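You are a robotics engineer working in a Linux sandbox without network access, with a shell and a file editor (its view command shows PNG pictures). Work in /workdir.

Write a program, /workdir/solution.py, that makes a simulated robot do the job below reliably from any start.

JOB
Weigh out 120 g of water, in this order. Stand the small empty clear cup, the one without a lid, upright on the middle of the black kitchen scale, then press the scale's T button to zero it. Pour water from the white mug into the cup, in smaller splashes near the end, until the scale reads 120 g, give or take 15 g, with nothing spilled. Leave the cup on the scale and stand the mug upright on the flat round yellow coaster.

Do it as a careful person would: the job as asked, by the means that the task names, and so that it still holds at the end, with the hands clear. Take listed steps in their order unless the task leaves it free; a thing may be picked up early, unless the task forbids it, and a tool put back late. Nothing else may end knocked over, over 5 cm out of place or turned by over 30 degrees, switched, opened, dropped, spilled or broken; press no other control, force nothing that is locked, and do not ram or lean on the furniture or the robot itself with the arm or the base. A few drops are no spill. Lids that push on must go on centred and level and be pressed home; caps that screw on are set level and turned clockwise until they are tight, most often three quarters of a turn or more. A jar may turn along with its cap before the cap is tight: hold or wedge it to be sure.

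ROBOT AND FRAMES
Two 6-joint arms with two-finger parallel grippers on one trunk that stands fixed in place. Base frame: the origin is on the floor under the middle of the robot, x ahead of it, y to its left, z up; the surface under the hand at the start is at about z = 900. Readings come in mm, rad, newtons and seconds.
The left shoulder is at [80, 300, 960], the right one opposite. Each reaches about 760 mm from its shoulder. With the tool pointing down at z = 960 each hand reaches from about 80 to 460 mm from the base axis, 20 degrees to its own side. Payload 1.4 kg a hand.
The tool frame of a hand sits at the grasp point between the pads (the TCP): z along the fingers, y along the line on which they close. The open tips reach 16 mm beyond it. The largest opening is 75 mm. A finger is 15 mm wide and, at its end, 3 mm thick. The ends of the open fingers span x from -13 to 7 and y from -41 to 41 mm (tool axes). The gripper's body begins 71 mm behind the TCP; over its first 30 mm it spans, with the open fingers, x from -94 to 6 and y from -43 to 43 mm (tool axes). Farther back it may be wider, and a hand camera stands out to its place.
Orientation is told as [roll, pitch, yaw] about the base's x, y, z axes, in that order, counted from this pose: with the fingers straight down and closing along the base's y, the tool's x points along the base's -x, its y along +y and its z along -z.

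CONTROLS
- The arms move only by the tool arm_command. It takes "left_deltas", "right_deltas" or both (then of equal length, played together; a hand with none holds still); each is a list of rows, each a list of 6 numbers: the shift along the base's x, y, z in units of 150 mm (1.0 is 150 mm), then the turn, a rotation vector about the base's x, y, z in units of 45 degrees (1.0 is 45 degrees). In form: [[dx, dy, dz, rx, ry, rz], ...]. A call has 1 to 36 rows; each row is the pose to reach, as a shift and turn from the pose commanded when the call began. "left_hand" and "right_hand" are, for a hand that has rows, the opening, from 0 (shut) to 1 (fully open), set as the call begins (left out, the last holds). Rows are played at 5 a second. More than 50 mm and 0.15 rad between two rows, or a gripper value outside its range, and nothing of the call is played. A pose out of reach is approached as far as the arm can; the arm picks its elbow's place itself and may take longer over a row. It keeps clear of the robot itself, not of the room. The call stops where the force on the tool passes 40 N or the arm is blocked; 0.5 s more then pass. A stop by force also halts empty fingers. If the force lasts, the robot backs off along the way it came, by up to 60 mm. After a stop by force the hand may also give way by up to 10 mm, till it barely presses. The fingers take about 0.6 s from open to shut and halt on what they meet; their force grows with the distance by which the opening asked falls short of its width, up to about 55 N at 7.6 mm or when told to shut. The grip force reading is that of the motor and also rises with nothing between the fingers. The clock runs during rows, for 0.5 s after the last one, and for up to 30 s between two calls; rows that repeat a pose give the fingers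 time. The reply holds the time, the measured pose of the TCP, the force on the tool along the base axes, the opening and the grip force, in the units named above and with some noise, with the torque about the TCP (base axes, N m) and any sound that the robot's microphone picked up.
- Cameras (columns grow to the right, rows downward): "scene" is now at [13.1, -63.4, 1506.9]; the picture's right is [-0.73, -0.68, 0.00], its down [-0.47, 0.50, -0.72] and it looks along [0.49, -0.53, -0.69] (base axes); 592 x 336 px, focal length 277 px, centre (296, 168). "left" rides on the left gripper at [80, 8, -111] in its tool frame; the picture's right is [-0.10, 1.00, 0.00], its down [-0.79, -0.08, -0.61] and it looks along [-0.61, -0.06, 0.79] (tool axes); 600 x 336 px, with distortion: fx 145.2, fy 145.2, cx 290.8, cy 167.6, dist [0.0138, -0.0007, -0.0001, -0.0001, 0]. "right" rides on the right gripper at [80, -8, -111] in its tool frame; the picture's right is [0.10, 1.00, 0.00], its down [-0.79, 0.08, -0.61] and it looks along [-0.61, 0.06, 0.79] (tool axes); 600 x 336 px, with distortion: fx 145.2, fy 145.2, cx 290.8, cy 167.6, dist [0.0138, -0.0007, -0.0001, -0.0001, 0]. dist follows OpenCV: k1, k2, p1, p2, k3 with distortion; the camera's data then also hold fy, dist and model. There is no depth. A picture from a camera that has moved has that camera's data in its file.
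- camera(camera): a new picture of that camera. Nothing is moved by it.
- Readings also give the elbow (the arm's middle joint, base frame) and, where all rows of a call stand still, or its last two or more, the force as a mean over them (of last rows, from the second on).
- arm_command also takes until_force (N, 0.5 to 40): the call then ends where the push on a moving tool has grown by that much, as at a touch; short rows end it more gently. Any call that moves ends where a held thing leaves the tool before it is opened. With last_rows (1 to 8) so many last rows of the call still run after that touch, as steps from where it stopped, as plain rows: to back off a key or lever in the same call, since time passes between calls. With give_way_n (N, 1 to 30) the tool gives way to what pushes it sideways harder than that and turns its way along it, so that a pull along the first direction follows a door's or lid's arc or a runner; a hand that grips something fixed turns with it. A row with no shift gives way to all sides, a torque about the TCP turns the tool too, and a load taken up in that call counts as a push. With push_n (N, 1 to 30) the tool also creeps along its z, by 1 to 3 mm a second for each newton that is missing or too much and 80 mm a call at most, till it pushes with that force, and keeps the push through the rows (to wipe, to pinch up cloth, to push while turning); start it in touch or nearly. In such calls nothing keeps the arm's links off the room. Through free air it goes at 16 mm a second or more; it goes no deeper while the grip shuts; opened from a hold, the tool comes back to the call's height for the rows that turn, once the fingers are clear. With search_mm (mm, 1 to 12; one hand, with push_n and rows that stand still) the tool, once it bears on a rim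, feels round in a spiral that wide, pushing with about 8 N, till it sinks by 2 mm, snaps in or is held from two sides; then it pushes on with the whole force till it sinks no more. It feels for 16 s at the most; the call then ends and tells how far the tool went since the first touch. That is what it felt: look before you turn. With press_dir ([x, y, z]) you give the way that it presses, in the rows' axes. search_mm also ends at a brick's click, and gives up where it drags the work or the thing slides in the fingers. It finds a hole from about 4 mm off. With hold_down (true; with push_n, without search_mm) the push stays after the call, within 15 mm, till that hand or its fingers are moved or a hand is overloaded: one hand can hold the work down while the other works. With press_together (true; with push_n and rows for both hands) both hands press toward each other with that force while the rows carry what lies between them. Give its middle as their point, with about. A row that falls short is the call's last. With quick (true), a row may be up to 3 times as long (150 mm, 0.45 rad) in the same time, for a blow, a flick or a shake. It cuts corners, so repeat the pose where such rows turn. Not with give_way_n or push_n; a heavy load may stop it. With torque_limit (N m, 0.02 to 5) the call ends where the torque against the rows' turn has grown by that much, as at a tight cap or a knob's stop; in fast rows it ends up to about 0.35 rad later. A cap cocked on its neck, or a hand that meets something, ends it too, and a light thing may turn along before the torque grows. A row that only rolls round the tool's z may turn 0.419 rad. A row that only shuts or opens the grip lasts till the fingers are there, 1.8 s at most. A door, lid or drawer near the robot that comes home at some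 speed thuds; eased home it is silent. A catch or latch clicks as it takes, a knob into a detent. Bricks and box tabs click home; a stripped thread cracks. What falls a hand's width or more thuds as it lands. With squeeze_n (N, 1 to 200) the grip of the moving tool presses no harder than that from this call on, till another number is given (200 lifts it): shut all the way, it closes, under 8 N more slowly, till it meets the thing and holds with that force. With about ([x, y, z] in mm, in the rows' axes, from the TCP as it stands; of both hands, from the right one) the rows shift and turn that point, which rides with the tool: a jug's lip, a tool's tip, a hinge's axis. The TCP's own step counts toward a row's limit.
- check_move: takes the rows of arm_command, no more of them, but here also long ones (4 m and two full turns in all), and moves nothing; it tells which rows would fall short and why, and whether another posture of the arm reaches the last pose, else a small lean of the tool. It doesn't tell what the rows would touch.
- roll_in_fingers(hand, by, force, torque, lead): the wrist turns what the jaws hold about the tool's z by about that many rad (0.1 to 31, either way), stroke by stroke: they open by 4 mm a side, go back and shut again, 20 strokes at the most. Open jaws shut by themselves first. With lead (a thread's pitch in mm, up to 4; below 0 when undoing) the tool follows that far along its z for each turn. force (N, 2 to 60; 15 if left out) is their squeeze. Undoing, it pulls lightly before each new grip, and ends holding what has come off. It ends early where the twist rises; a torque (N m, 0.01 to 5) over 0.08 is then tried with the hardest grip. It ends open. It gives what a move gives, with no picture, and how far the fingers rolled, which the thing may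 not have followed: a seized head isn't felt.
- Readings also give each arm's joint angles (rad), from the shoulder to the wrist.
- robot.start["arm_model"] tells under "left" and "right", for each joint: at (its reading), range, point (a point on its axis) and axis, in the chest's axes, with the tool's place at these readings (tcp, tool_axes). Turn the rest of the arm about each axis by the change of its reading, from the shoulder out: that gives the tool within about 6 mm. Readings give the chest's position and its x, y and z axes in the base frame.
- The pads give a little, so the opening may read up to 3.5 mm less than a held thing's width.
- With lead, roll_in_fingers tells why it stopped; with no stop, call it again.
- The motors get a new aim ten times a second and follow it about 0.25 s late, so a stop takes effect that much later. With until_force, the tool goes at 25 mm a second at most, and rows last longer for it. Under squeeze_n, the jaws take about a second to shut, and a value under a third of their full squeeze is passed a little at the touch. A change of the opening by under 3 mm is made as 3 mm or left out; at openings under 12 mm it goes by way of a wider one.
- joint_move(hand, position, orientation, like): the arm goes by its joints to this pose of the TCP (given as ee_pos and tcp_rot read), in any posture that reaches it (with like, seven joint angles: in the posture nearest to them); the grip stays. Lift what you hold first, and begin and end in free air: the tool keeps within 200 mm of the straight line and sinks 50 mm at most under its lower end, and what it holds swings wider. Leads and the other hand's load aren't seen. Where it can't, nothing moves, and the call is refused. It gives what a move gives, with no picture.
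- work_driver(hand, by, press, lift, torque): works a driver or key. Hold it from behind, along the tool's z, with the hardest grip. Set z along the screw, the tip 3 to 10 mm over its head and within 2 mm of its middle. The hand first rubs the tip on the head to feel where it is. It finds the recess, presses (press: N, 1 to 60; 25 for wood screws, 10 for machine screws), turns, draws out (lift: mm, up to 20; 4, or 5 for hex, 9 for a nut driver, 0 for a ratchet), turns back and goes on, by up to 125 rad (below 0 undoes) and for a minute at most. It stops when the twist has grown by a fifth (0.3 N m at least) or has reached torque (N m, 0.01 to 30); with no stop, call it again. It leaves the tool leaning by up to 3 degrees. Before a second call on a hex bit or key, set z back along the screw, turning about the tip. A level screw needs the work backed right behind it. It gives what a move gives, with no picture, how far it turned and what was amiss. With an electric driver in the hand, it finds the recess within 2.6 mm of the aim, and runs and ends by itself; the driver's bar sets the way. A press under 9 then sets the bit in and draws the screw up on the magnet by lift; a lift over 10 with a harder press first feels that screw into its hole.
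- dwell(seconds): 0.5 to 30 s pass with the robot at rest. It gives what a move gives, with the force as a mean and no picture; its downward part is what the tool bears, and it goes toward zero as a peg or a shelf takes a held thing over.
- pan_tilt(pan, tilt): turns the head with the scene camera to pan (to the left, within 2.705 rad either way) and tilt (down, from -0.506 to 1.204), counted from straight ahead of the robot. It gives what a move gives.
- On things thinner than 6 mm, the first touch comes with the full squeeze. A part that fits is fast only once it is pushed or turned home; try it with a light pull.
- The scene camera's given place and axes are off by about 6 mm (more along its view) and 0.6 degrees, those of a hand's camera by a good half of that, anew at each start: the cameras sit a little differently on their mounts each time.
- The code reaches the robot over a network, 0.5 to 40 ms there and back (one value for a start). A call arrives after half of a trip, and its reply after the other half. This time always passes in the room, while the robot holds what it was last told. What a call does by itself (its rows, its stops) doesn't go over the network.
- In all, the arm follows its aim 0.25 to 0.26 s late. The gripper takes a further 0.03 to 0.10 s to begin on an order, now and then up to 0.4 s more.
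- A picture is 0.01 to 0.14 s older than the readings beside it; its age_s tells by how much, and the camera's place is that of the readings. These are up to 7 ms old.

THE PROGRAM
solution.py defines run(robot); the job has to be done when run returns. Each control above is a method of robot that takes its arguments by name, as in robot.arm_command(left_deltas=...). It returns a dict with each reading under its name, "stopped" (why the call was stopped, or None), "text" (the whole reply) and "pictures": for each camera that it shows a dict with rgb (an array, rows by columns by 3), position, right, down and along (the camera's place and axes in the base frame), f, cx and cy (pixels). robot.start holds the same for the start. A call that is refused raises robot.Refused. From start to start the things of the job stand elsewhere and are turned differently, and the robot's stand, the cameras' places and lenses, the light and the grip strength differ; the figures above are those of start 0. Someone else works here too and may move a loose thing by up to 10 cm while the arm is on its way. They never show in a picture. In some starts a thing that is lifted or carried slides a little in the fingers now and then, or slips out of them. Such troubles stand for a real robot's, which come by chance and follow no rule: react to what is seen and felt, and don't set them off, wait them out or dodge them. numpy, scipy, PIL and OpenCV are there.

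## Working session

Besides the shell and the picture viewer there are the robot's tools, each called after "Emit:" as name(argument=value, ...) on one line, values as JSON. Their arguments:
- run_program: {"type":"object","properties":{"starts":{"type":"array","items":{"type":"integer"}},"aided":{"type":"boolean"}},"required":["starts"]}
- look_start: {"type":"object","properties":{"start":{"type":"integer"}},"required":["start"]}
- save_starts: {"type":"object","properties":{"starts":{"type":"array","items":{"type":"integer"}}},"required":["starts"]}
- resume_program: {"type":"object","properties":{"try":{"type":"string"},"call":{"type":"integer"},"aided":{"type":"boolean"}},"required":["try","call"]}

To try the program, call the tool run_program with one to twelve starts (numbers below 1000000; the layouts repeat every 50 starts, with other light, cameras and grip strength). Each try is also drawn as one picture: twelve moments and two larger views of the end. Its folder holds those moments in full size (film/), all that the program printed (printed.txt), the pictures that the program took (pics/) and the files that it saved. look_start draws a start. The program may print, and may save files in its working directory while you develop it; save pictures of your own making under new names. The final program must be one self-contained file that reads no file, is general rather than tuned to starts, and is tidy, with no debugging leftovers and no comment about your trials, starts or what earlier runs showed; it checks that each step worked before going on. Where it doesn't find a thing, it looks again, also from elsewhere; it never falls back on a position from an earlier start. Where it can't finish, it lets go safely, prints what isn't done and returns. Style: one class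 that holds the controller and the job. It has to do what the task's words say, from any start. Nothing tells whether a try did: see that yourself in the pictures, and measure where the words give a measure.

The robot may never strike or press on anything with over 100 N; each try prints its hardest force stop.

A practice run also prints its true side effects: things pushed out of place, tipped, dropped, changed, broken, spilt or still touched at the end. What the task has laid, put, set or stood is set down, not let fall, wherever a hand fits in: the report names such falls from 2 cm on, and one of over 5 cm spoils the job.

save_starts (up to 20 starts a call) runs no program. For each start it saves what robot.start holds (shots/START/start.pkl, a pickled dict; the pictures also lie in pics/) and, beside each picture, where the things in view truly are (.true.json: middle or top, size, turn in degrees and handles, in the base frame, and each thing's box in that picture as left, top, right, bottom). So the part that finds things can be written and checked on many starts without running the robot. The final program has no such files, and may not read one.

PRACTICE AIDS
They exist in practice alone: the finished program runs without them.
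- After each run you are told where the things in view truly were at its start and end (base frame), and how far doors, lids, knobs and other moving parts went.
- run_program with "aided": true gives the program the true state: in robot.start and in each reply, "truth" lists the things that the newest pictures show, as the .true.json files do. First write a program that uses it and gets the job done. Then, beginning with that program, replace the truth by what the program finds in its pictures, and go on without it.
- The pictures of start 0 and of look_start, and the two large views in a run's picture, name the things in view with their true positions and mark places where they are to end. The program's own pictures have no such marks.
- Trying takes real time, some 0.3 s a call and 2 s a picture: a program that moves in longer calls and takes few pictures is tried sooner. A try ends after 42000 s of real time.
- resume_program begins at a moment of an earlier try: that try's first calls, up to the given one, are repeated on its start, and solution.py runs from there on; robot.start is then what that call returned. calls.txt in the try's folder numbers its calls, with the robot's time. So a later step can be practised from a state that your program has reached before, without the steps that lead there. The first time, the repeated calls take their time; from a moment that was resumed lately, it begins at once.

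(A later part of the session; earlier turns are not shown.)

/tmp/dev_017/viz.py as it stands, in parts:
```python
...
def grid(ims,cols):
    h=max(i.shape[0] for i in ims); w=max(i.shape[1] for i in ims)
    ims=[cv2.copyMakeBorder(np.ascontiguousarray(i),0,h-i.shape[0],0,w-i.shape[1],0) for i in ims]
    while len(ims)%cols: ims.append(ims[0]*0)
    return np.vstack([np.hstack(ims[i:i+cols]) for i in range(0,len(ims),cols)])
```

Emit:
run_program(starts=[293,290,276,342,282,250,224,225,227,228,230,231])

```text
start 293: the program ran to its end; ended at 298 s after 246 calls; force stops 0; side effects: none; picture: runs/031_start293/film.png
truly, at the start (base frame, mm): rinsing cup middle [529.0, 272.0, 943.0], turned -1.0 degrees; kitchen scale pan top [648.0, -10.0, 918.0], turned -90.0 degrees; kitchen scale tare button middle [544.0, -65.0, 919.0], slid to -0.0 (shut 0.0, open 2.0); plastic mug middle [573.0, -228.0, 955.0], turned -110.0 degrees; round coaster middle [749.0, -202.0, 902.0], turned -60.0 degrees; kitchen scale middle [630.0, -10.0, 909.0], turned -90.0 degrees; gear bearing middle [760.0, -400.0, 907.0], turned -90.0 degrees; chick figurine middle [772.0, 380.0, 920.0], turned -60.0 degrees; fox figurine middle [767.0, 429.0, 925.0], turned -100.0 degrees; sponge middle [800.0, 290.0, 916.0]; penguin figurine middle [769.0, 489.0, 927.0], turned -70.0 degrees; sanding block middle [820.0, 180.0, 915.0], turned -2.0 degrees
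truly, at the end (base frame, mm): rinsing cup middle [648.0, -4.0, 961.0], turned -21.0 degrees; kitchen scale pan top [648.0, -10.0, 918.0], turned -90.0 degrees; kitchen scale tare button middle [544.0, -65.0, 919.0], slid to -0.0 (shut 0.0, open 2.0); plastic mug middle [731.0, -207.0, 959.0], turned -172.0 degrees; round coaster middle [749.0, -202.0, 902.0], turned -60.0 degrees
truly, parts that move: kitchen scale tare button slides from 0 (shut) to 2 (open) mm: -0 at the start, -0 to 2 on the way, -0 at the end; dryer heat dial turns from -45 (shut) to 45 (open) degrees: -45 at the start, -45 to -45 on the way, -45 at the end; dryer start button slides from 0 (shut) to 2 (open) mm: -0 at the start, -0 to -0 on the way, -0 at the end; dryer power switch slides from 0 (shut) to 9 (open) mm: 0 at the start, 0 to 0 on the way, 0 at the end; green gear turns from 0 (shut) to 360 (open) degrees: -0 at the start, -0 to -0 on the way, -0 at the end; green gear turns from 0 (shut) to 360 (open) degrees: -0 at the start, -0 to -0 on the way, -0 at the end; green sun gear turns from 0 (shut) to 360 (open) degrees: 0 at the start, 0 to 0 on the way, 0 at the end; green gear turns from 0 (shut) to 360 (open) degrees: -0 at the start, -0 to -0 on the way, -0 at the end
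Done: the scale shows 122 g.

start 290: the program ran to its end; ended at 329 s after 285 calls; force stops 0; side effects: none; picture: runs/031_start290/film.png
truly, at the start (base frame, mm): rinsing cup middle [595.0, 242.0, 943.0], turned 96.0 degrees; kitchen scale pan top [648.0, 90.0, 918.0], turned -90.0 degrees; kitchen scale tare button middle [544.0, 35.0, 919.0], slid to -0.0 (shut 0.0, open 2.0); plastic mug middle [584.0, -87.0, 955.0], turned -113.0 degrees; round coaster middle [777.0, -185.0, 902.0], turned -101.0 degrees; kitchen scale middle [630.0, 90.0, 909.0], turned -90.0 degrees; gear bearing middle [760.0, -300.0, 907.0], turned -90.0 degrees; sorting tray middle [787.0, -430.0, 917.0], turned -90.0 degrees; sponge middle [800.0, 390.0, 916.0]; chick figurine middle [772.0, 480.0, 920.0], turned -60.0 degrees; sanding block middle [820.0, 280.0, 915.0], turned -2.0 degrees; fox figurine middle [767.0, 529.0, 925.0], turned -100.0 degrees; plastic scraper middle [825.0, 212.0, 906.0], turned -90.0 degrees
truly, at the end (base frame, mm): rinsing cup middle [649.0, 87.0, 961.0], turned 82.0 degrees; kitchen scale pan top [648.0, 90.0, 918.0], turned -90.0 degrees; kitchen scale tare button middle [544.0, 35.0, 919.0], slid to -0.0 (shut 0.0, open 2.0); plastic mug middle [760.0, -190.0, 959.0], turned -171.0 degrees; round coaster middle [777.0, -185.0, 902.0], turned -101.0 degrees
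truly, parts that move: kitchen scale tare button slides from 0 (shut) to 2 (open) mm: -0 at the start, -0 to 2 on the way, -0 at the end; dryer heat dial turns from -45 (shut) to 45 (open) degrees: -45 at the start, -45 to -45 on the way, -45 at the end; green gear turns from 0 (shut) to 360 (open) degrees: -0 at the start, -0 to -0 on the way, -0 at the end; green gear turns from 0 (shut) to 360 (open) degrees: -0 at the start, -0 to -0 on the way, -0 at the end; green gear turns from 0 (shut) to 360 (open) degrees: -0 at the start, -0 to -0 on the way, -0 at the end; green sun gear turns from 0 (shut) to 360 (open) degrees: 0 at the start, 0 to 0 on the way, 0 at the end; green gear turns from 0 (shut) to 360 (open) degrees: -0 at the start, -0 to -0 on the way, -0 at the end; dryer start button slides from 0 (shut) to 2 (open) mm: -0 at the start, -0 to -0 on the way, -0 at the end
Done: the scale shows 120 g.

start 276: the program ran to its end; ended at 237 s after 206 calls; force stops 0; side effects: none; picture: runs/031_start276/film.png
truly, at the start (base frame, mm): rinsing cup middle [498.0, 196.0, 943.0], turned 70.0 degrees; kitchen scale pan top [598.0, -60.0, 918.0], turned -90.0 degrees; kitchen scale tare button middle [494.0, -115.0, 919.0], slid to -0.0 (shut 0.0, open 2.0); plastic mug middle [508.0, -250.0, 955.0], turned -139.0 degrees; round coaster middle [701.0, -310.0, 902.0], turned -92.0 degrees; chick figurine middle [722.0, 330.0, 920.0], turned -60.0 degrees; fox figurine middle [717.0, 379.0, 925.0], turned -100.0 degrees; penguin figurine middle [719.0, 439.0, 927.0], turned -70.0 degrees; sponge middle [750.0, 240.0, 916.0]; kitchen scale middle [580.0, -60.0, 909.0], turned -90.0 degrees; gnome figurine middle [722.0, 495.0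, 937.0], turned -105.0 degrees; owl figurine middle [718.0, 549.0, 930.0], turned -80.0 degrees; sanding block middle [770.0, 130.0, 915.0], turned -2.0 degrees; gear bearing middle [710.0, -450.0, 907.0], turned -90.0 degrees
truly, at the end (base frame, mm): rinsing cup middle [599.0, -61.0, 961.0], turned 47.0 degrees; kitchen scale pan top [598.0, -60.0, 918.0], turned -90.0 degrees; kitchen scale tare button middle [494.0, -115.0, 919.0], slid to -0.0 (shut 0.0, open 2.0); plastic mug middle [683.0, -311.0, 959.0], turned 179.0 degrees; round coaster middle [701.0, -310.0, 902.0], turned -92.0 degrees
truly, parts that move: kitchen scale tare button slides from 0 (shut) to 2 (open) mm: -0 at the start, -0 to 2 on the way, -0 at the end; dryer heat dial turns from -45 (shut) to 45 (open) degrees: -45 at the start, -45 to -45 on the way, -45 at the end; green sun gear turns from 0 (shut) to 360 (open) degrees: 0 at the start, 0 to 0 on the way, 0 at the end; green gear turns from 0 (shut) to 360 (open) degrees: -0 at the start, -0 to -0 on the way, -0 at the end; green gear turns from 0 (shut) to 360 (open) degrees: -0 at the start, -0 to -0 on the way, -0 at the end; green gear turns from 0 (shut) to 360 (open) degrees: -0 at the start, -0 to -0 on the way, -0 at the end; green gear turns from 0 (shut) to 360 (open) degrees: -0 at the start, -0 to -0 on the way, -0 at the end; green gear turns from 0 (shut) to 360 (open) degrees: -0 at the start, -0 to -0 on the way, -0 at the end
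Done: the scale shows 121 g.

start 342: the program ran to its end; ended at 233 s after 192 calls; force stops 0; side effects: none; picture: runs/031_start342/film.png
truly, at the start (base frame, mm): rinsing cup middle [629.0, 184.0, 943.0], turned 126.0 degrees; kitchen scale pan top [748.0, -10.0, 918.0], turned -90.0 degrees; kitchen scale tare button middle [644.0, -65.0, 919.0], slid to -0.0 (shut 0.0, open 2.0); plastic mug middle [662.0, -161.0, 955.0], turned -170.0 degrees; round coaster middle [823.0, -255.0, 902.0], turned -60.0 degrees; kitchen scale middle [730.0, -10.0, 909.0], turned -90.0 degrees
truly, at the end (base frame, mm): rinsing cup middle [742.0, -5.0, 961.0], turned 112.0 degrees; kitchen scale pan top [748.0, -10.0, 918.0], turned -90.0 degrees; kitchen scale tare button middle [644.0, -65.0, 919.0], slid to -0.0 (shut 0.0, open 2.0); plastic mug middle [812.0, -256.0, 959.0], turned 179.0 degrees; round coaster middle [824.0, -255.0, 902.0], turned -60.0 degrees
truly, parts that move: kitchen scale tare button slides from 0 (shut) to 2 (open) mm: -0 at the start, -0 to 2 on the way, -0 at the end; dryer heat dial turns from -45 (shut) to 45 (open) degrees: -45 at the start, -45 to -45 on the way, -45 at the end; green sun gear turns from 0 (shut) to 360 (open) degrees: 0 at the start, 0 to 0 on the way, 0 at the end; dryer power switch slides from 0 (shut) to 9 (open) mm: 0 at the start, 0 to 0 on the way, 0 at the end; dryer start button slides from 0 (shut) to 2 (open) mm: -0 at the start, -0 to -0 on the way, -0 at the end; green gear turns from 0 (shut) to 360 (open) degrees: -0 at the start, -0 to -0 on the way, -0 at the end; green gear turns from 0 (shut) to 360 (open) degrees: -0 at the start, -0 to -0 on the way, -0 at the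 end; green gear turns from 0 (shut) to 360 (open) degrees: -0 at the start, -0 to -0 on the way, -0 at the end
Done: the scale shows 116 g.

start 282: the program ran to its end; ended at 284 s after 239 calls; force stops 0; side effects: spilled 8 ml or g; something was spilt; picture: runs/031_start282/film.png
truly, at the start (base frame, mm): rinsing cup middle [555.0, 271.0, 943.0], turned -168.0 degrees; kitchen scale pan top [648.0, 90.0, 918.0], turned -90.0 degrees; kitchen scale tare button middle [544.0, 35.0, 919.0], slid to -0.0 (shut 0.0, open 2.0); plastic mug middle [546.0, -231.0, 955.0], turned -173.0 degrees; round coaster middle [695.0, -92.0, 902.0], turned -99.0 degrees; kitchen scale middle [630.0, 90.0, 909.0], turned -90.0 degrees; sponge middle [800.0, 390.0, 916.0]; chick figurine middle [772.0, 480.0, 920.0], turned -60.0 degrees; sanding block middle [820.0, 280.0, 915.0], turned -2.0 degrees; fox figurine middle [767.0, 529.0, 925.0], turned -100.0 degrees; plastic scraper middle [825.0, 212.0, 906.0], turned -90.0 degrees
truly, at the end (base frame, mm): rinsing cup middle [648.0, 87.0, 961.0], turned 174.0 degrees; kitchen scale pan top [648.0, 90.0, 918.0], turned -90.0 degrees; kitchen scale tare button middle [544.0, 35.0, 919.0], slid to -0.0 (shut 0.0, open 2.0); plastic mug middle [672.0, -102.0, 959.0], turned -163.0 degrees; round coaster middle [695.0, -92.0, 902.0], turned -99.0 degrees
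truly, parts that move: kitchen scale tare button slides from 0 (shut) to 2 (open) mm: -0 at the start, -0 to 2 on the way, -0 at the end; dryer heat dial turns from -45 (shut) to 45 (open) degrees: -45 at the start, -45 to -45 on the way, -45 at the end; green gear turns from 0 (shut) to 360 (open) degrees: -0 at the start, -0 to -0 on the way, -0 at the end; green gear turns from 0 (shut) to 360 (open) degrees: -0 at the start, -0 to -0 on the way, -0 at the end; green gear turns from 0 (shut) to 360 (open) degrees: -0 at the start, -0 to -0 on the way, -0 at the end; green sun gear turns from 0 (shut) to 360 (open) degrees: 0 at the start, 0 to 0 on the way, 0 at the end; green gear turns from 0 (shut) to 360 (open) degrees: -0 at the start, -0 to -0 on the way, -0 at the end; green gear turns from 0 (shut) to 360 (open) degrees: -0 at the start, -0 to -0 on the way, -0 at the end
Done: the scale shows 122 g.

start 250: the program ran to its end; ended at 211 s after 170 calls; force stops 0; side effects: none; picture: runs/031_start250/film.png
truly, at the start (base frame, mm): rinsing cup middle [610.0, -288.0, 943.0], turned -47.0 degrees; kitchen scale pan top [486.0, -359.0, 918.0], turned -135.0 degrees; kitchen scale tare button middle [374.0, -325.0, 919.0], slid to -0.0 (shut 0.0, open 2.0); plastic mug middle [228.0, -580.0, 955.0], turned 116.0 degrees; round coaster middle [420.0, -556.0, 902.0], turned 34.0 degrees; kitchen scale middle [474.0, -346.0, 909.0], turned -135.0 degrees; dryer heat dial middle [404.0, -729.0, 944.0], turned to -45.0 degrees (shut -45.0, open 45.0); dryer start button middle [368.0, -781.0, 968.0], slid to -0.0 (shut 0.0, open 2.0); dryer power switch middle [372.0, -772.0, 928.0], slid to 0.0 (shut 0.0, open 9.0); cracked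 print middle [546.0, -599.0, 914.0], turned -155.0 degrees; sorting tray middle [217.0, -825.0, 917.0], turned -135.0 degrees; toy sailboat middle [602.0, -652.0, 923.0], turned -125.0 degrees; filament dryer middle [533.0, -816.0, 952.0], turned -135.0 degrees
truly, at the end (base frame, mm): rinsing cup middle [485.0, -360.0, 961.0], turned -56.0 degrees; kitchen scale pan top [486.0, -359.0, 918.0], turned -135.0 degrees; kitchen scale tare button middle [374.0, -325.0, 919.0], slid to -0.0 (shut 0.0, open 2.0); plastic mug middle [402.0, -546.0, 959.0], turned 148.0 degrees; round coaster middle [420.0, -556.0, 902.0], turned 34.0 degrees; sorting tray middle [217.0, -825.0, 917.0], turned -135.0 degrees; gear bearing middle [290.0, -714.0, 907.0], turned -135.0 degrees
truly, parts that move: kitchen scale tare button slides from 0 (shut) to 2 (open) mm: -0 at the start, -0 to 2 on the way, -0 at the end; dryer heat dial turns from -45 (shut) to 45 (open) degrees: -45 at the start, -45 to -45 on the way, -45 at the end; dryer start button slides from 0 (shut) to 2 (open) mm: -0 at the start, -0 to -0 on the way, -0 at the end; dryer power switch slides from 0 (shut) to 9 (open) mm: 0 at the start, 0 to 0 on the way, 0 at the end; dryer lid turns from 0 (shut) to 100 (open) degrees: -0 at the start, -0 to -0 on the way, -0 at the end; green gear turns from 0 (shut) to 360 (open) degrees: -0 at the start, -0 to -0 on the way, -0 at the end; green gear turns from 0 (shut) to 360 (open) degrees: -0 at the start, -0 to -0 on the way, -0 at the end; green sun gear turns from 0 (shut) to 360 (open) degrees: 0 at the start, 0 to 0 on the way, 0 at the end
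Done: the scale shows 118 g.

start 224: the program ran to its end; ended at 254 s after 224 calls; force stops 0; side effects: none; picture: runs/031_start224/film.png
truly, at the start (base frame, mm): rinsing cup middle [536.0, 229.0, 943.0], turned -88.0 degrees; kitchen scale pan top [548.0, 90.0, 918.0], turned -90.0 degrees; kitchen scale tare button middle [444.0, 35.0, 919.0], slid to -0.0 (shut 0.0, open 2.0); plastic mug middle [528.0, -162.0, 955.0], turned 78.0 degrees; round coaster middle [664.0, -170.0, 902.0], turned 89.0 degrees; kitchen scale middle [530.0, 90.0, 909.0], turned -90.0 degrees; gear bearing middle [660.0, -300.0, 907.0], turned -90.0 degrees; sorting tray middle [687.0, -430.0, 917.0], turned -90.0 degrees; sponge middle [700.0, 390.0, 916.0]; chick figurine middle [672.0, 480.0, 920.0], turned -60.0 degrees; sanding block middle [720.0, 280.0, 915.0], turned -2.0 degrees; fox figurine middle [667.0, 529.0, 925.0], turned -100.0 degrees; plastic scraper middle [725.0, 212.0, 906.0], turned -90.0 degrees
truly, at the end (base frame, mm): rinsing cup middle [545.0, 89.0, 961.0], turned -103.0 degrees; kitchen scale pan top [548.0, 90.0, 918.0], turned -90.0 degrees; kitchen scale tare button middle [444.0, 35.0, 919.0], slid to -0.0 (shut 0.0, open 2.0); plastic mug middle [643.0, -177.0, 959.0], turned -169.0 degrees; round coaster middle [664.0, -170.0, 902.0], turned 89.0 degrees
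truly, parts that move: kitchen scale tare button slides from 0 (shut) to 2 (open) mm: -0 at the start, -0 to 2 on the way, -0 at the end; dryer heat dial turns from -45 (shut) to 45 (open) degrees: -45 at the start, -45 to -45 on the way, -45 at the end; green gear turns from 0 (shut) to 360 (open) degrees: -0 at the start, -0 to -0 on the way, -0 at the end; green sun gear turns from 0 (shut) to 360 (open) degrees: 0 at the start, 0 to 0 on the way, 0 at the end; dryer start button slides from 0 (shut) to 2 (open) mm: -0 at the start, -0 to -0 on the way, -0 at the end; dryer power switch slides from 0 (shut) to 9 (open) mm: 0 at the start, 0 to 0 on the way, 0 at the end; dryer lid turns from 0 (shut) to 100 (open) degrees: -0 at the start, -0 to -0 on the way, -0 at the end; green gear turns from 0 (shut) to 360 (open) degrees: -0 at the start, -0 to -0 on the way, -0 at the end
Done: the scale shows 120 g.

start 225: the program ran to its end; ended at 223 s after 189 calls; force stops 0; side effects: none; picture: runs/031_start225/film.png
truly, at the start (base frame, mm): rinsing cup middle [478.0, 257.0, 943.0], turned 135.0 degrees; kitchen scale pan top [498.0, -60.0, 918.0], turned -90.0 degrees; kitchen scale tare button middle [394.0, -115.0, 919.0], slid to -0.0 (shut 0.0, open 2.0); plastic mug middle [431.0, -258.0, 955.0], turned 149.0 degrees; round coaster middle [623.0, -286.0, 902.0], turned 97.0 degrees; gear bearing middle [610.0, -450.0, 907.0], turned -90.0 degrees; green sun gear middle [610.0, -450.0, 912.0], turned to 0.0 degrees (shut 0.0, open 360.0); penguin figurine middle [619.0, 439.0, 927.0], turned -70.0 degrees; gnome figurine middle [622.0, 495.0, 937.0], turned -105.0 degrees; fox figurine middle [617.0, 379.0, 925.0], turned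 -100.0 degrees; owl figurine middle [618.0, 549.0, 930.0], turned -80.0 degrees; kitchen scale middle [480.0, -60.0, 909.0], turned -90.0 degrees; chick figurine middle [622.0, 330.0, 920.0], turned -60.0 degrees; sorting tray middle [637.0, -580.0, 917.0], turned -90.0 degrees; dryer heat dial middle [701.0, -380.0, 944.0], turned to -45.0 degrees (shut -45.0, open 45.0); dryer power switch middle [709.0, -433.0, 928.0], slid to 0.0 (shut 0.0, open 9.0)
truly, at the end (base frame, mm): rinsing cup middle [497.0, -66.0, 961.0], turned 100.0 degrees; kitchen scale pan top [498.0, -60.0, 918.0], turned -90.0 degrees; kitchen scale tare button middle [394.0, -115.0, 919.0], slid to -0.0 (shut 0.0, open 2.0); plastic mug middle [605.0, -290.0, 959.0], turned -178.0 degrees; round coaster middle [623.0, -286.0, 902.0], turned 97.0 degrees
truly, parts that move: kitchen scale tare button slides from 0 (shut) to 2 (open) mm: -0 at the start, -0 to 2 on the way, -0 at the end; green sun gear turns from 0 (shut) to 360 (open) degrees: 0 at the start, 0 to 0 on the way, 0 at the end; dryer heat dial turns from -45 (shut) to 45 (open) degrees: -45 at the start, -45 to -45 on the way, -45 at the end; dryer power switch slides from 0 (shut) to 9 (open) mm: 0 at the start, 0 to 0 on the way, 0 at the end; green gear turns from 0 (shut) to 360 (open) degrees: -0 at the start, -0 to -0 on the way, -0 at the end; green gear turns from 0 (shut) to 360 (open) degrees: -0 at the start, -0 to -0 on the way, -0 at the end; green gear turns from 0 (shut) to 360 (open) degrees: -0 at the start, -0 to -0 on the way, -0 at the end; green gear turns from 0 (shut) to 360 (open) degrees: -0 at the start, -0 to -0 on the way, -0 at the end
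Done: the scale shows 116 g.

start 227: the program ran to its end; ended at 254 s after 214 calls; force stops 0; side effects: none; picture: runs/031_start227/film.png
truly, at the start (base frame, mm): rinsing cup middle [493.0, 283.0, 943.0], turned 166.0 degrees; kitchen scale pan top [548.0, 90.0, 918.0], turned -90.0 degrees; kitchen scale tare button middle [444.0, 35.0, 919.0], slid to -0.0 (shut 0.0, open 2.0); plastic mug middle [498.0, -232.0, 955.0], turned -82.0 degrees; round coaster middle [658.0, -163.0, 902.0], turned 22.0 degrees; kitchen scale middle [530.0, 90.0, 909.0], turned -90.0 degrees; gear bearing middle [660.0, -300.0, 907.0], turned -90.0 degrees; sorting tray middle [687.0, -430.0, 917.0], turned -90.0 degrees; sponge middle [700.0, 390.0, 916.0]; chick figurine middle [672.0, 480.0, 920.0], turned -60.0 degrees; sanding block middle [720.0, 280.0, 915.0], turned -2.0 degrees; fox figurine middle [667.0, 529.0, 925.0], turned -100.0 degrees; plastic scraper middle [725.0, 212.0, 906.0], turned -90.0 degrees
truly, at the end (base frame, mm): rinsing cup middle [547.0, 86.0, 961.0], turned 142.0 degrees; kitchen scale pan top [548.0, 90.0, 918.0], turned -90.0 degrees; kitchen scale tare button middle [444.0, 35.0, 919.0], slid to -0.0 (shut 0.0, open 2.0); plastic mug middle [639.0, -168.0, 959.0], turned -167.0 degrees; round coaster middle [658.0, -163.0, 902.0], turned 22.0 degrees
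truly, parts that move: kitchen scale tare button slides from 0 (shut) to 2 (open) mm: -0 at the start, -0 to 2 on the way, -0 at the end; dryer heat dial turns from -45 (shut) to 45 (open) degrees: -45 at the start, -45 to -45 on the way, -45 at the end; green sun gear turns from 0 (shut) to 360 (open) degrees: 0 at the start, 0 to 0 on the way, 0 at the end; dryer start button slides from 0 (shut) to 2 (open) mm: -0 at the start, -0 to -0 on the way, -0 at the end; dryer power switch slides from 0 (shut) to 9 (open) mm: 0 at the start, 0 to 0 on the way, 0 at the end; green gear turns from 0 (shut) to 360 (open) degrees: -0 at the start, -0 to -0 on the way, -0 at the end; green gear turns from 0 (shut) to 360 (open) degrees: -0 at the start, -0 to -0 on the way, -0 at the end; green gear turns from 0 (shut) to 360 (open) degrees: -0 at the start, -0 to -0 on the way, -0 at the end
Done: the scale shows 118 g.

start 228: the program ran to its end; ended at 258 s after 212 calls; force stops 0; side effects: none; picture: runs/031_start228/film.png
truly, at the start (base frame, mm): rinsing cup middle [619.0, 257.0, 943.0], turned 124.0 degrees; kitchen scale pan top [598.0, 90.0, 918.0], turned -90.0 degrees; kitchen scale tare button middle [494.0, 35.0, 919.0], slid to -0.0 (shut 0.0, open 2.0); plastic mug middle [499.0, -131.0, 955.0], turned 124.0 degrees; round coaster middle [699.0, -105.0, 902.0], turned -74.0 degrees; kitchen scale middle [580.0, 90.0, 909.0], turned -90.0 degrees; gear bearing middle [710.0, -300.0, 907.0], turned -90.0 degrees; green sun gear middle [710.0, -300.0, 912.0], turned to 0.0 degrees (shut 0.0, open 360.0); sponge middle [750.0, 390.0, 916.0]; sorting tray middle [737.0, -430.0, 917.0], turned -90.0 degrees; chick figurine middle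 [722.0, 480.0, 920.0], turned -60.0 degrees; sanding block middle [770.0, 280.0, 915.0], turned -2.0 degrees; plastic scraper middle [775.0, 212.0, 906.0], turned -90.0 degrees; fox figurine middle [717.0, 529.0, 925.0], turned -100.0 degrees; dryer heat dial middle [801.0, -230.0, 944.0], turned to -45.0 degrees (shut -45.0, open 45.0); dryer power switch middle [809.0, -283.0, 928.0], slid to 0.0 (shut 0.0, open 9.0)
truly, at the end (base frame, mm): rinsing cup middle [596.0, 91.0, 961.0], turned 107.0 degrees; kitchen scale pan top [598.0, 90.0, 918.0], turned -90.0 degrees; kitchen scale tare button middle [494.0, 35.0, 919.0], slid to -0.0 (shut 0.0, open 2.0); plastic mug middle [678.0, -116.0, 959.0], turned -164.0 degrees; round coaster middle [699.0, -105.0, 902.0], turned -74.0 degrees
truly, parts that move: kitchen scale tare button slides from 0 (shut) to 2 (open) mm: -0 at the start, -0 to 2 on the way, -0 at the end; green sun gear turns from 0 (shut) to 360 (open) degrees: 0 at the start, 0 to 0 on the way, 0 at the end; dryer heat dial turns from -45 (shut) to 45 (open) degrees: -45 at the start, -45 to -45 on the way, -45 at the end; dryer power switch slides from 0 (shut) to 9 (open) mm: 0 at the start, 0 to 0 on the way, 0 at the end; dryer lid turns from 0 (shut) to 100 (open) degrees: -0 at the start, -0 to -0 on the way, -0 at the end; dryer start button slides from 0 (shut) to 2 (open) mm: -0 at the start, -0 to -0 on the way, -0 at the end; green gear turns from 0 (shut) to 360 (open) degrees: -0 at the start, -0 to -0 on the way, -0 at the end; green gear turns from 0 (shut) to 360 (open) degrees: -0 at the start, -0 to -0 on the way, -0 at the end
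Done: the scale shows 117 g.

start 230: the program ran to its end; ended at 252 s after 206 calls; force stops 0; side effects: none; picture: runs/031_start230/film.png
truly, at the start (base frame, mm): rinsing cup middle [591.0, 304.0, 943.0], turned -5.0 degrees; kitchen scale pan top [548.0, 90.0, 918.0], turned -90.0 degrees; kitchen scale tare button middle [444.0, 35.0, 919.0], slid to -0.0 (shut 0.0, open 2.0); plastic mug middle [538.0, -222.0, 955.0], turned 81.0 degrees; round coaster middle [575.0, -79.0, 902.0], turned -93.0 degrees; kitchen scale middle [530.0, 90.0, 909.0], turned -90.0 degrees; gear bearing middle [660.0, -300.0, 907.0], turned -90.0 degrees; sorting tray middle [687.0, -430.0, 917.0], turned -90.0 degrees; sponge middle [700.0, 390.0, 916.0]; chick figurine middle [672.0, 480.0, 920.0], turned -60.0 degrees; sanding block middle [720.0, 280.0, 915.0], turned -2.0 degrees; fox figurine middle [667.0, 529.0, 925.0], turned -100.0 degrees; plastic scraper middle [725.0, 212.0, 906.0], turned -90.0 degrees
truly, at the end (base frame, mm): rinsing cup middle [547.0, 88.0, 961.0], turned -29.0 degrees; kitchen scale pan top [548.0, 90.0, 918.0], turned -90.0 degrees; kitchen scale tare button middle [444.0, 35.0, 919.0], slid to -0.0 (shut 0.0, open 2.0); plastic mug middle [555.0, -88.0, 959.0], turned -157.0 degrees; round coaster middle [575.0, -79.0, 902.0], turned -93.0 degrees
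truly, parts that move: kitchen scale tare button slides from 0 (shut) to 2 (open) mm: -0 at the start, -0 to 2 on the way, -0 at the end; dryer heat dial turns from -45 (shut) to 45 (open) degrees: -45 at the start, -45 to -45 on the way, -45 at the end; green sun gear turns from 0 (shut) to 360 (open) degrees: 0 at the start, 0 to 0 on the way, 0 at the end; dryer start button slides from 0 (shut) to 2 (open) mm: -0 at the start, -0 to -0 on the way, -0 at the end; dryer power switch slides from 0 (shut) to 9 (open) mm: 0 at the start, 0 to 0 on the way, 0 at the end; dryer lid turns from 0 (shut) to 100 (open) degrees: -0 at the start, -0 to -0 on the way, -0 at the end; green gear turns from 0 (shut) to 360 (open) degrees: -0 at the start, -0 to -0 on the way, -0 at the end; green gear turns from 0 (shut) to 360 (open) degrees: -0 at the start, -0 to -0 on the way, -0 at the end
Done: the scale shows 122 g.

start 231: the simulator could not run this start; take another
```

```bash
cd /workdir && cp solution.py bak/solution_run031.py && cp dev/p1.py dev/p2.py dev/p3.py bak/; ls runs/031_start282/pics | grep png | tail -62 | tr '\n' ' '; ls runs/031_start282/film; sed -n '130,215p' runs/031_start282/calls.txt | awk '{printf "%s:%s:%s ",$1,$2,substr($4,1,3)}'; ls runs/031_start231 2>&1 | head
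```

```text
131_scene.png 134_scene.png 135_right.png 137_scene.png 138_right.png 140_scene.png 141_right.png 143_scene.png 144_right.png 149_left.png 153_left.png 154_left.png 156_left.png 157_scene.png 160_right.png 161_right.png 162_scene.png 163_left.png 165_right.png 166_right.png 167_scene.png 168_left.png 170_right.png 171_right.png 172_scene.png 173_left.png 175_right.png 176_right.png 177_scene.png 178_left.png 183_right.png 184_right.png 185_scene.png 186_left.png 191_left.png 194_left.png 195_right.png 196_right.png 197_scene.png 198_left.png 205_left.png 207_left.png 208_right.png 210_right.png 211_scene.png 212_left.png 218_left.png 220_left.png 221_right.png 222_right.png 223_scene.png 224_left.png 232_left.png 234_left.png 237_left.png 239_left.png 241_right.png 242_right.png 243_scene.png 244_left.png 258_scene.png 259_scene.png 00_0s.png
01_25s.png
02_45s.png
03_78s.png
04_102s.png
05_127s.png
06_156s.png
07_179s.png
08_199s.png
09_223s.png
10_259s.png
11_284s.png
130:161.1:arm 131:162.3:arm 132:164.6:arm 133:167.0:arm 134:167.0:cam 135:171.7:arm 136:172.8:arm 137:172.8:cam 138:173.1:cam 139:174.9:dwe 140:174.9:cam 141:175.6:cam 142:177.0:arm 143:179.0:arm 144:179.0:cam 145:179.1:cam 146:179.2:cam 147:179.2:cam 148:182.9:arm 149:182.9:cam 150:183.0:cam 151:183.1:cam 152:183.1:cam 153:186.8:arm 154:186.9:cam 155:187.0:cam 156:187.0:cam 157:187.1:cam 158:190.8:arm 159:190.8:cam 160:190.9:cam 161:190.9:cam 162:191.0:cam 163:192.4:arm 164:193.6:arm 165:194.7:arm 166:198.9:arm 167:198.9:cam 168:199.1:cam 169:199.1:cam 170:199.1:cam 171:200.7:arm 172:202.8:arm 173:207.0:arm 174:208.5:dwe 175:208.6:cam 176:210.4:dwe 177:210.4:cam 178:211.2:cam 179:211.4:cam 180:211.4:cam 181:211.5:cam 182:213.0:arm 183:214.2:arm 184:215.3:arm 185:216.5:arm 186:219.0:arm 187:220.6:dwe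 188:220.6:cam 189:222.4:dwe 190:222.5:cam 191:223.2:cam 192:223.3:cam 193:223.4:cam 194:223.4:cam 195:224.9:arm 196:226.0:arm 197:227.2:arm 198:229.1:arm 199:230.7:dwe 200:230.7:cam 201:232.6:dwe 202:232.6:cam 203:233.4:cam 204:233.6:cam 205:233.6:cam 206:233.7:cam 207:235.2:arm 208:236.3:arm 209:237.5:arm 210:238.7:arm 211:239.8:arm 212:241.6:arm 213:243.1:dwe 214:243.1:cam 215:245.0:dwe ls: cannot access 'runs/031_start231': No such file or directory
```

View /workdir/runs/031_start282/film.png

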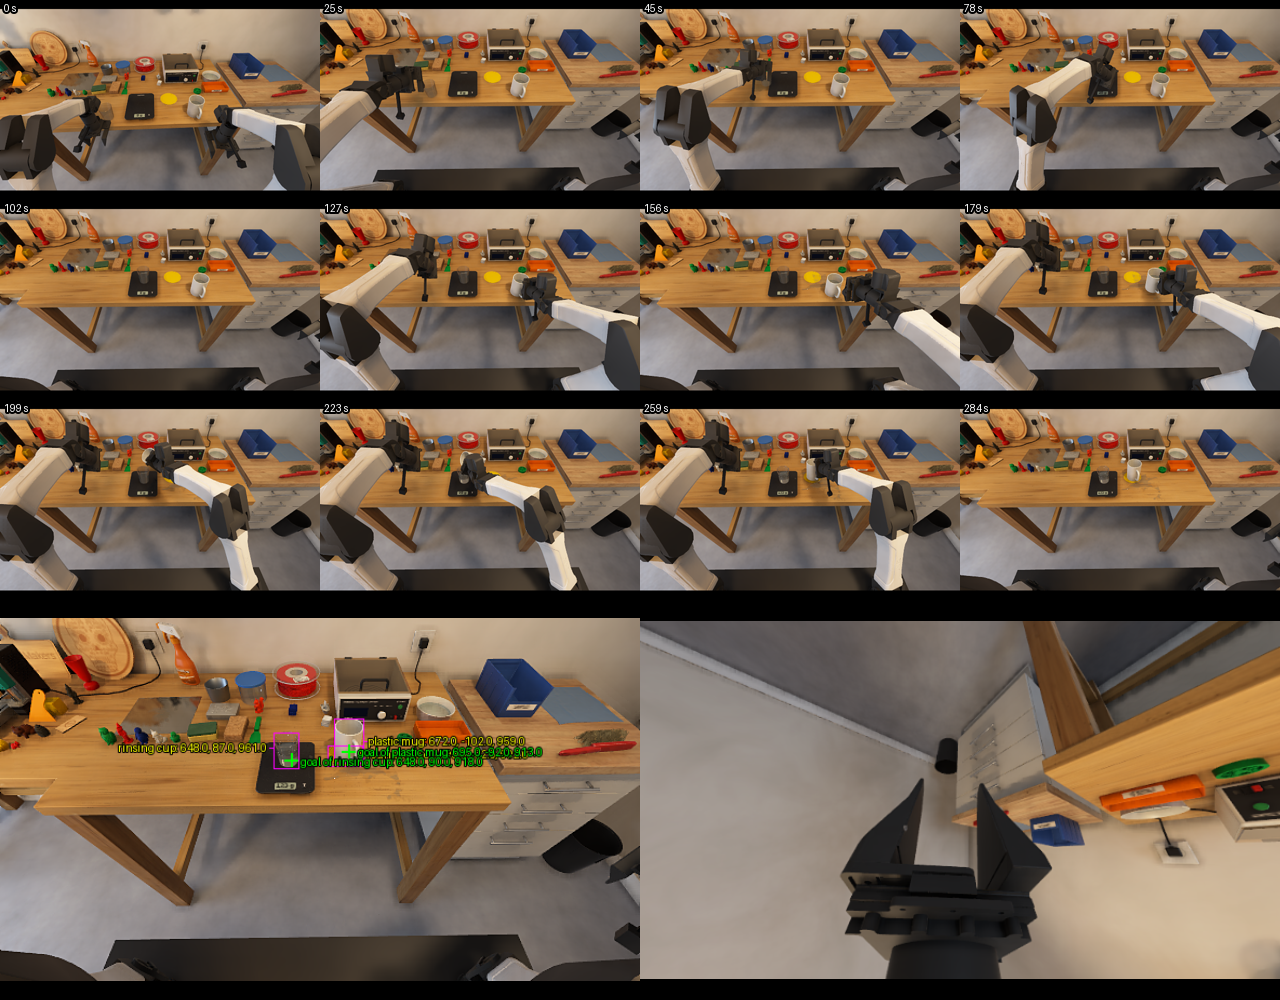

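```bash
cd /workdir && sed -n '92,128p' runs/031_start282/calls.txt | awk '{printf "%s:%s:%s ",$1,$2,substr($4,1,3)}'; echo; ls runs/031_start282/pics | grep png | awk -F_ '$1>=105 && $1<=136' | tr '\n' ' '; ./py - <<'E'
import glob,cv2,numpy as np,os
from viz import grid
ims=[]
fs=[f for f in sorted(glob.glob('runs/031_start282/pics/*.png')) if 108<=int(os.path.basename(f)[:3])<=135]
for f in fs[-12:]:
    im=cv2.imread(f)
    im=cv2.resize(im[85:205,270:450],(375,250),interpolation=cv2.INTER_CUBIC) if 'scene' in f else cv2.resize(im[::-1,::-1][56:,(180 if 'left' in f else 90):(600 if 'left' in f else 510)],(375,250),interpolation=cv2.INTER_AREA)
    cv2.putText(im,os.path.basename(f)[:-4],(3,16),0,0.6,(255,0,255),2); ims.append(im)
cv2.imwrite('pics/m282.png',grid(ims,4))
E
```

```text
92:115.6:arm 93:118.0:arm 94:118.0:cam 95:122.8:arm 96:124.0:arm 97:124.0:cam 98:124.2:cam 99:125.9:dwe 100:125.9:cam 101:126.5:cam 102:127.9:arm 103:129.8:arm 104:129.9:cam 105:130.0:cam 106:130.0:cam 107:130.1:cam 108:133.7:arm 109:135.6:arm 110:137.8:arm 111:139.1:arm 112:143.7:arm 113:148.3:arm 114:148.3:cam 115:149.1:cam 116:149.2:cam 117:153.4:arm 118:154.6:arm 119:154.6:cam 120:154.7:cam 121:156.4:arm 122:156.4:cam 123:156.5:cam 124:158.0:arm 125:158.1:cam 126:158.1:cam 127:159.7:arm 128:159.7:cam 
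106_left.png 110_left.png 111_left.png 113_left.png 114_scene.png 117_right.png 118_right.png 119_scene.png 120_left.png 129_scene.png 130_scene.png 131_scene.png 134_scene.png 135_right.png 
```

View /workdir/pics/m282.png

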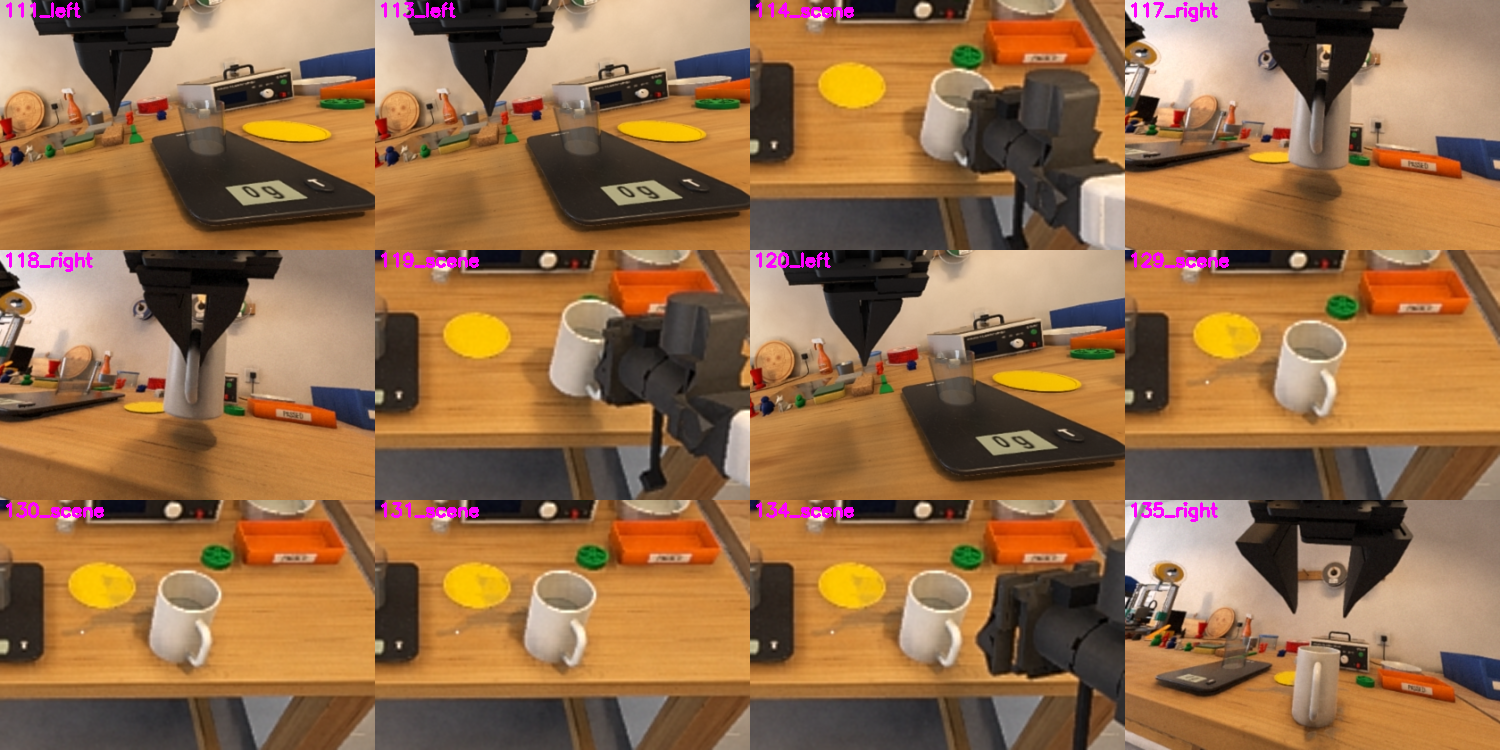

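```bash
cd /workdir && cat > solution.py <<'E'
def run(robot):
    s = robot.start
    print({k: s[k] for k in s if k.startswith("right_f") or k in ("stopped", "time_s", "right_ee_pos")})
    print([line for line in s["text"].splitlines() if any(w in line.lower() for w in ("sound", "thud", "heard", "stop"))])
    print([(t["centre"], t["tilt"], t["foot_top_z"]) for t in s.get("truth", []) if "mug" in t["name"]])
E
```

```text
(no output)
```

Emit:
resume_program(try="031_start282", call=103, aided=true)

```text
start 282: the program ran to its end; ended at 130 s after 0 calls; force stops 0; side effects: jug is still touched; picture: runs/032_start282/film.png
truly, at the start (base frame, mm): rinsing cup middle [555.0, 271.0, 943.0], turned -168.0 degrees; kitchen scale pan top [648.0, 90.0, 918.0], turned -90.0 degrees; kitchen scale tare button middle [544.0, 35.0, 919.0], slid to -0.0 (shut 0.0, open 2.0); plastic mug middle [546.0, -231.0, 955.0], turned -173.0 degrees; round coaster middle [695.0, -92.0, 902.0], turned -99.0 degrees; kitchen scale middle [630.0, 90.0, 909.0], turned -90.0 degrees; sponge middle [800.0, 390.0, 916.0]; chick figurine middle [772.0, 480.0, 920.0], turned -60.0 degrees; sanding block middle [820.0, 280.0, 915.0], turned -2.0 degrees; fox figurine middle [767.0, 529.0, 925.0], turned -100.0 degrees; plastic scraper middle [825.0, 212.0, 906.0], turned -90.0 degrees
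truly, at the end (base frame, mm): rinsing cup middle [648.0, 87.0, 961.0], turned 174.0 degrees; kitchen scale pan top [648.0, 90.0, 918.0], turned -90.0 degrees; kitchen scale tare button middle [544.0, 35.0, 919.0], slid to -0.0 (shut 0.0, open 2.0); plastic mug middle [544.0, -231.0, 991.0], turned -172.0 degrees; round coaster middle [695.0, -92.0, 902.0], turned -99.0 degrees; kitchen scale middle [630.0, 90.0, 909.0], turned -90.0 degrees; gear bearing middle [760.0, -300.0, 907.0], turned -90.0 degrees; sanding block middle [820.0, 280.0, 915.0], turned -2.0 degrees; plastic scraper middle [825.0, 212.0, 906.0], turned -90.0 degrees; sponge middle [800.0, 390.0, 916.0]; dryer heat dial middle [851.0, -230.0, 944.0], turned to -45.0 degrees (shut -45.0, open 45.0); sorting tray middle [787.0, -430.0, 917.0], turned -90.0 degrees; dryer start button middle [862.0, -292.0, 968.0], slid to -0.0 (shut 0.0, open 2.0); dryer power switch middle [859.0, -283.0, 928.0], slid to 0.0 (shut 0.0, open 9.0); chick figurine middle [772.0, 480.0, 920.0], turned -60.0 degrees; fox figurine middle [767.0, 529.0, 925.0], turned -100.0 degrees
truly, parts that move: kitchen scale tare button slides from 0 (shut) to 2 (open) mm: -0 at the start, -0 to 2 on the way, -0 at the end; dryer heat dial turns from -45 (shut) to 45 (open) degrees: -45 at the start, -45 to -45 on the way, -45 at the end; dryer power switch slides from 0 (shut) to 9 (open) mm: 0 at the start, 0 to 0 on the way, 0 at the end; dryer start button slides from 0 (shut) to 2 (open) mm: -0 at the start, -0 to -0 on the way, -0 at the end
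{'stopped': None, 'time_s': 129.8, 'right_ee_pos': [498.3, -238.6, 1016.1], 'right_ft_force': [1.7, 1.3, -5.9], 'right_finger_gap': 9.6, 'right_finger_force': 56.2}
[]
[([544.0, -231.0, 991.0], 0, [936.0, 1046.0])]
```

Emit:
resume_program(try="031_start282", call=108, aided=true)

```text
start 282: the program ran to its end; ended at 134 s after 0 calls; force stops 0; side effects: spilled 6 ml or g; something was spilt; picture: runs/033_start282/film.png
truly, at the start (base frame, mm): rinsing cup middle [555.0, 271.0, 943.0], turned -168.0 degrees; kitchen scale pan top [648.0, 90.0, 918.0], turned -90.0 degrees; kitchen scale tare button middle [544.0, 35.0, 919.0], slid to -0.0 (shut 0.0, open 2.0); plastic mug middle [546.0, -231.0, 955.0], turned -173.0 degrees; round coaster middle [695.0, -92.0, 902.0], turned -99.0 degrees; kitchen scale middle [630.0, 90.0, 909.0], turned -90.0 degrees; sponge middle [800.0, 390.0, 916.0]; chick figurine middle [772.0, 480.0, 920.0], turned -60.0 degrees; sanding block middle [820.0, 280.0, 915.0], turned -2.0 degrees; fox figurine middle [767.0, 529.0, 925.0], turned -100.0 degrees; plastic scraper middle [825.0, 212.0, 906.0], turned -90.0 degrees
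truly, at the end (base frame, mm): rinsing cup middle [648.0, 87.0, 961.0], turned 174.0 degrees; kitchen scale pan top [648.0, 90.0, 918.0], turned -90.0 degrees; kitchen scale tare button middle [544.0, 35.0, 919.0], slid to -0.0 (shut 0.0, open 2.0); plastic mug middle [544.0, -200.0, 955.0], turned -166.0 degrees; round coaster middle [695.0, -92.0, 902.0], turned -99.0 degrees; kitchen scale middle [630.0, 90.0, 909.0], turned -90.0 degrees; green gear middle [752.0, -288.0, 911.0], turned to -0.0 degrees (shut 0.0, open 360.0); green gear middle [746.0, -304.0, 911.0], turned to -0.0 degrees (shut 0.0, open 360.0); green sun gear middle [760.0, -300.0, 912.0], turned to 0.0 degrees (shut 0.0, open 360.0); green gear middle [768.0, -288.0, 911.0], turned to -0.0 degrees (shut 0.0, open 360.0); gear bearing middle [760.0, -300.0, 907.0], turned -90.0 degrees; green gear middle [760.0, -314.0, 911.0], turned to -0.0 degrees (shut 0.0, open 360.0); green gear middle [774.0, -304.0, 911.0], turned to -0.0 degrees (shut 0.0, open 360.0); dryer heat dial middle [851.0, -230.0, 944.0], turned to -45.0 degrees (shut -45.0, open 45.0); sanding block middle [820.0, 280.0, 915.0], turned -2.0 degrees; dryer start button middle [862.0, -292.0, 968.0], slid to -0.0 (shut 0.0, open 2.0)
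truly, parts that move: kitchen scale tare button slides from 0 (shut) to 2 (open) mm: -0 at the start, -0 to -0 on the way, -0 at the end; green sun gear turns from 0 (shut) to 360 (open) degrees: 0 at the start, 0 to 0 on the way, 0 at the end; dryer heat dial turns from -45 (shut) to 45 (open) degrees: -45 at the start, -45 to -45 on the way, -45 at the end; dryer start button slides from 0 (shut) to 2 (open) mm: -0 at the start, -0 to -0 on the way, -0 at the end; dryer power switch slides from 0 (shut) to 9 (open) mm: 0 at the start, 0 to 0 on the way, 0 at the end; green gear turns from 0 (shut) to 360 (open) degrees: -0 at the start, -0 to -0 on the way, -0 at the end; green gear turns from 0 (shut) to 360 (open) degrees: -0 at the start, -0 to -0 on the way, -0 at the end; green gear turns from 0 (shut) to 360 (open) degrees: -0 at the start, -0 to -0 on the way, -0 at the end
{'stopped': 'stopped in row 11 (right hand): the held thing left the tool; the commanded pose is now the measured one', 'time_s': 133.7, 'right_ee_pos': [563.3, -184.5, 1058.5], 'right_ft_force': [1.1, 0.7, 0.1], 'right_finger_gap': 0.0, 'right_finger_force': 40.4}
['stopped in row 11 (right hand): the held thing left the tool; the commanded pose is now the measured one']
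[([544.0, -200.0, 955.0], 0, [900.0, 1010.0])]
```

```bash
cd /workdir && ./build final && cmp solution.py bak/solution_run031.py && echo restored
```

```text
1509 solution.py
restored
```

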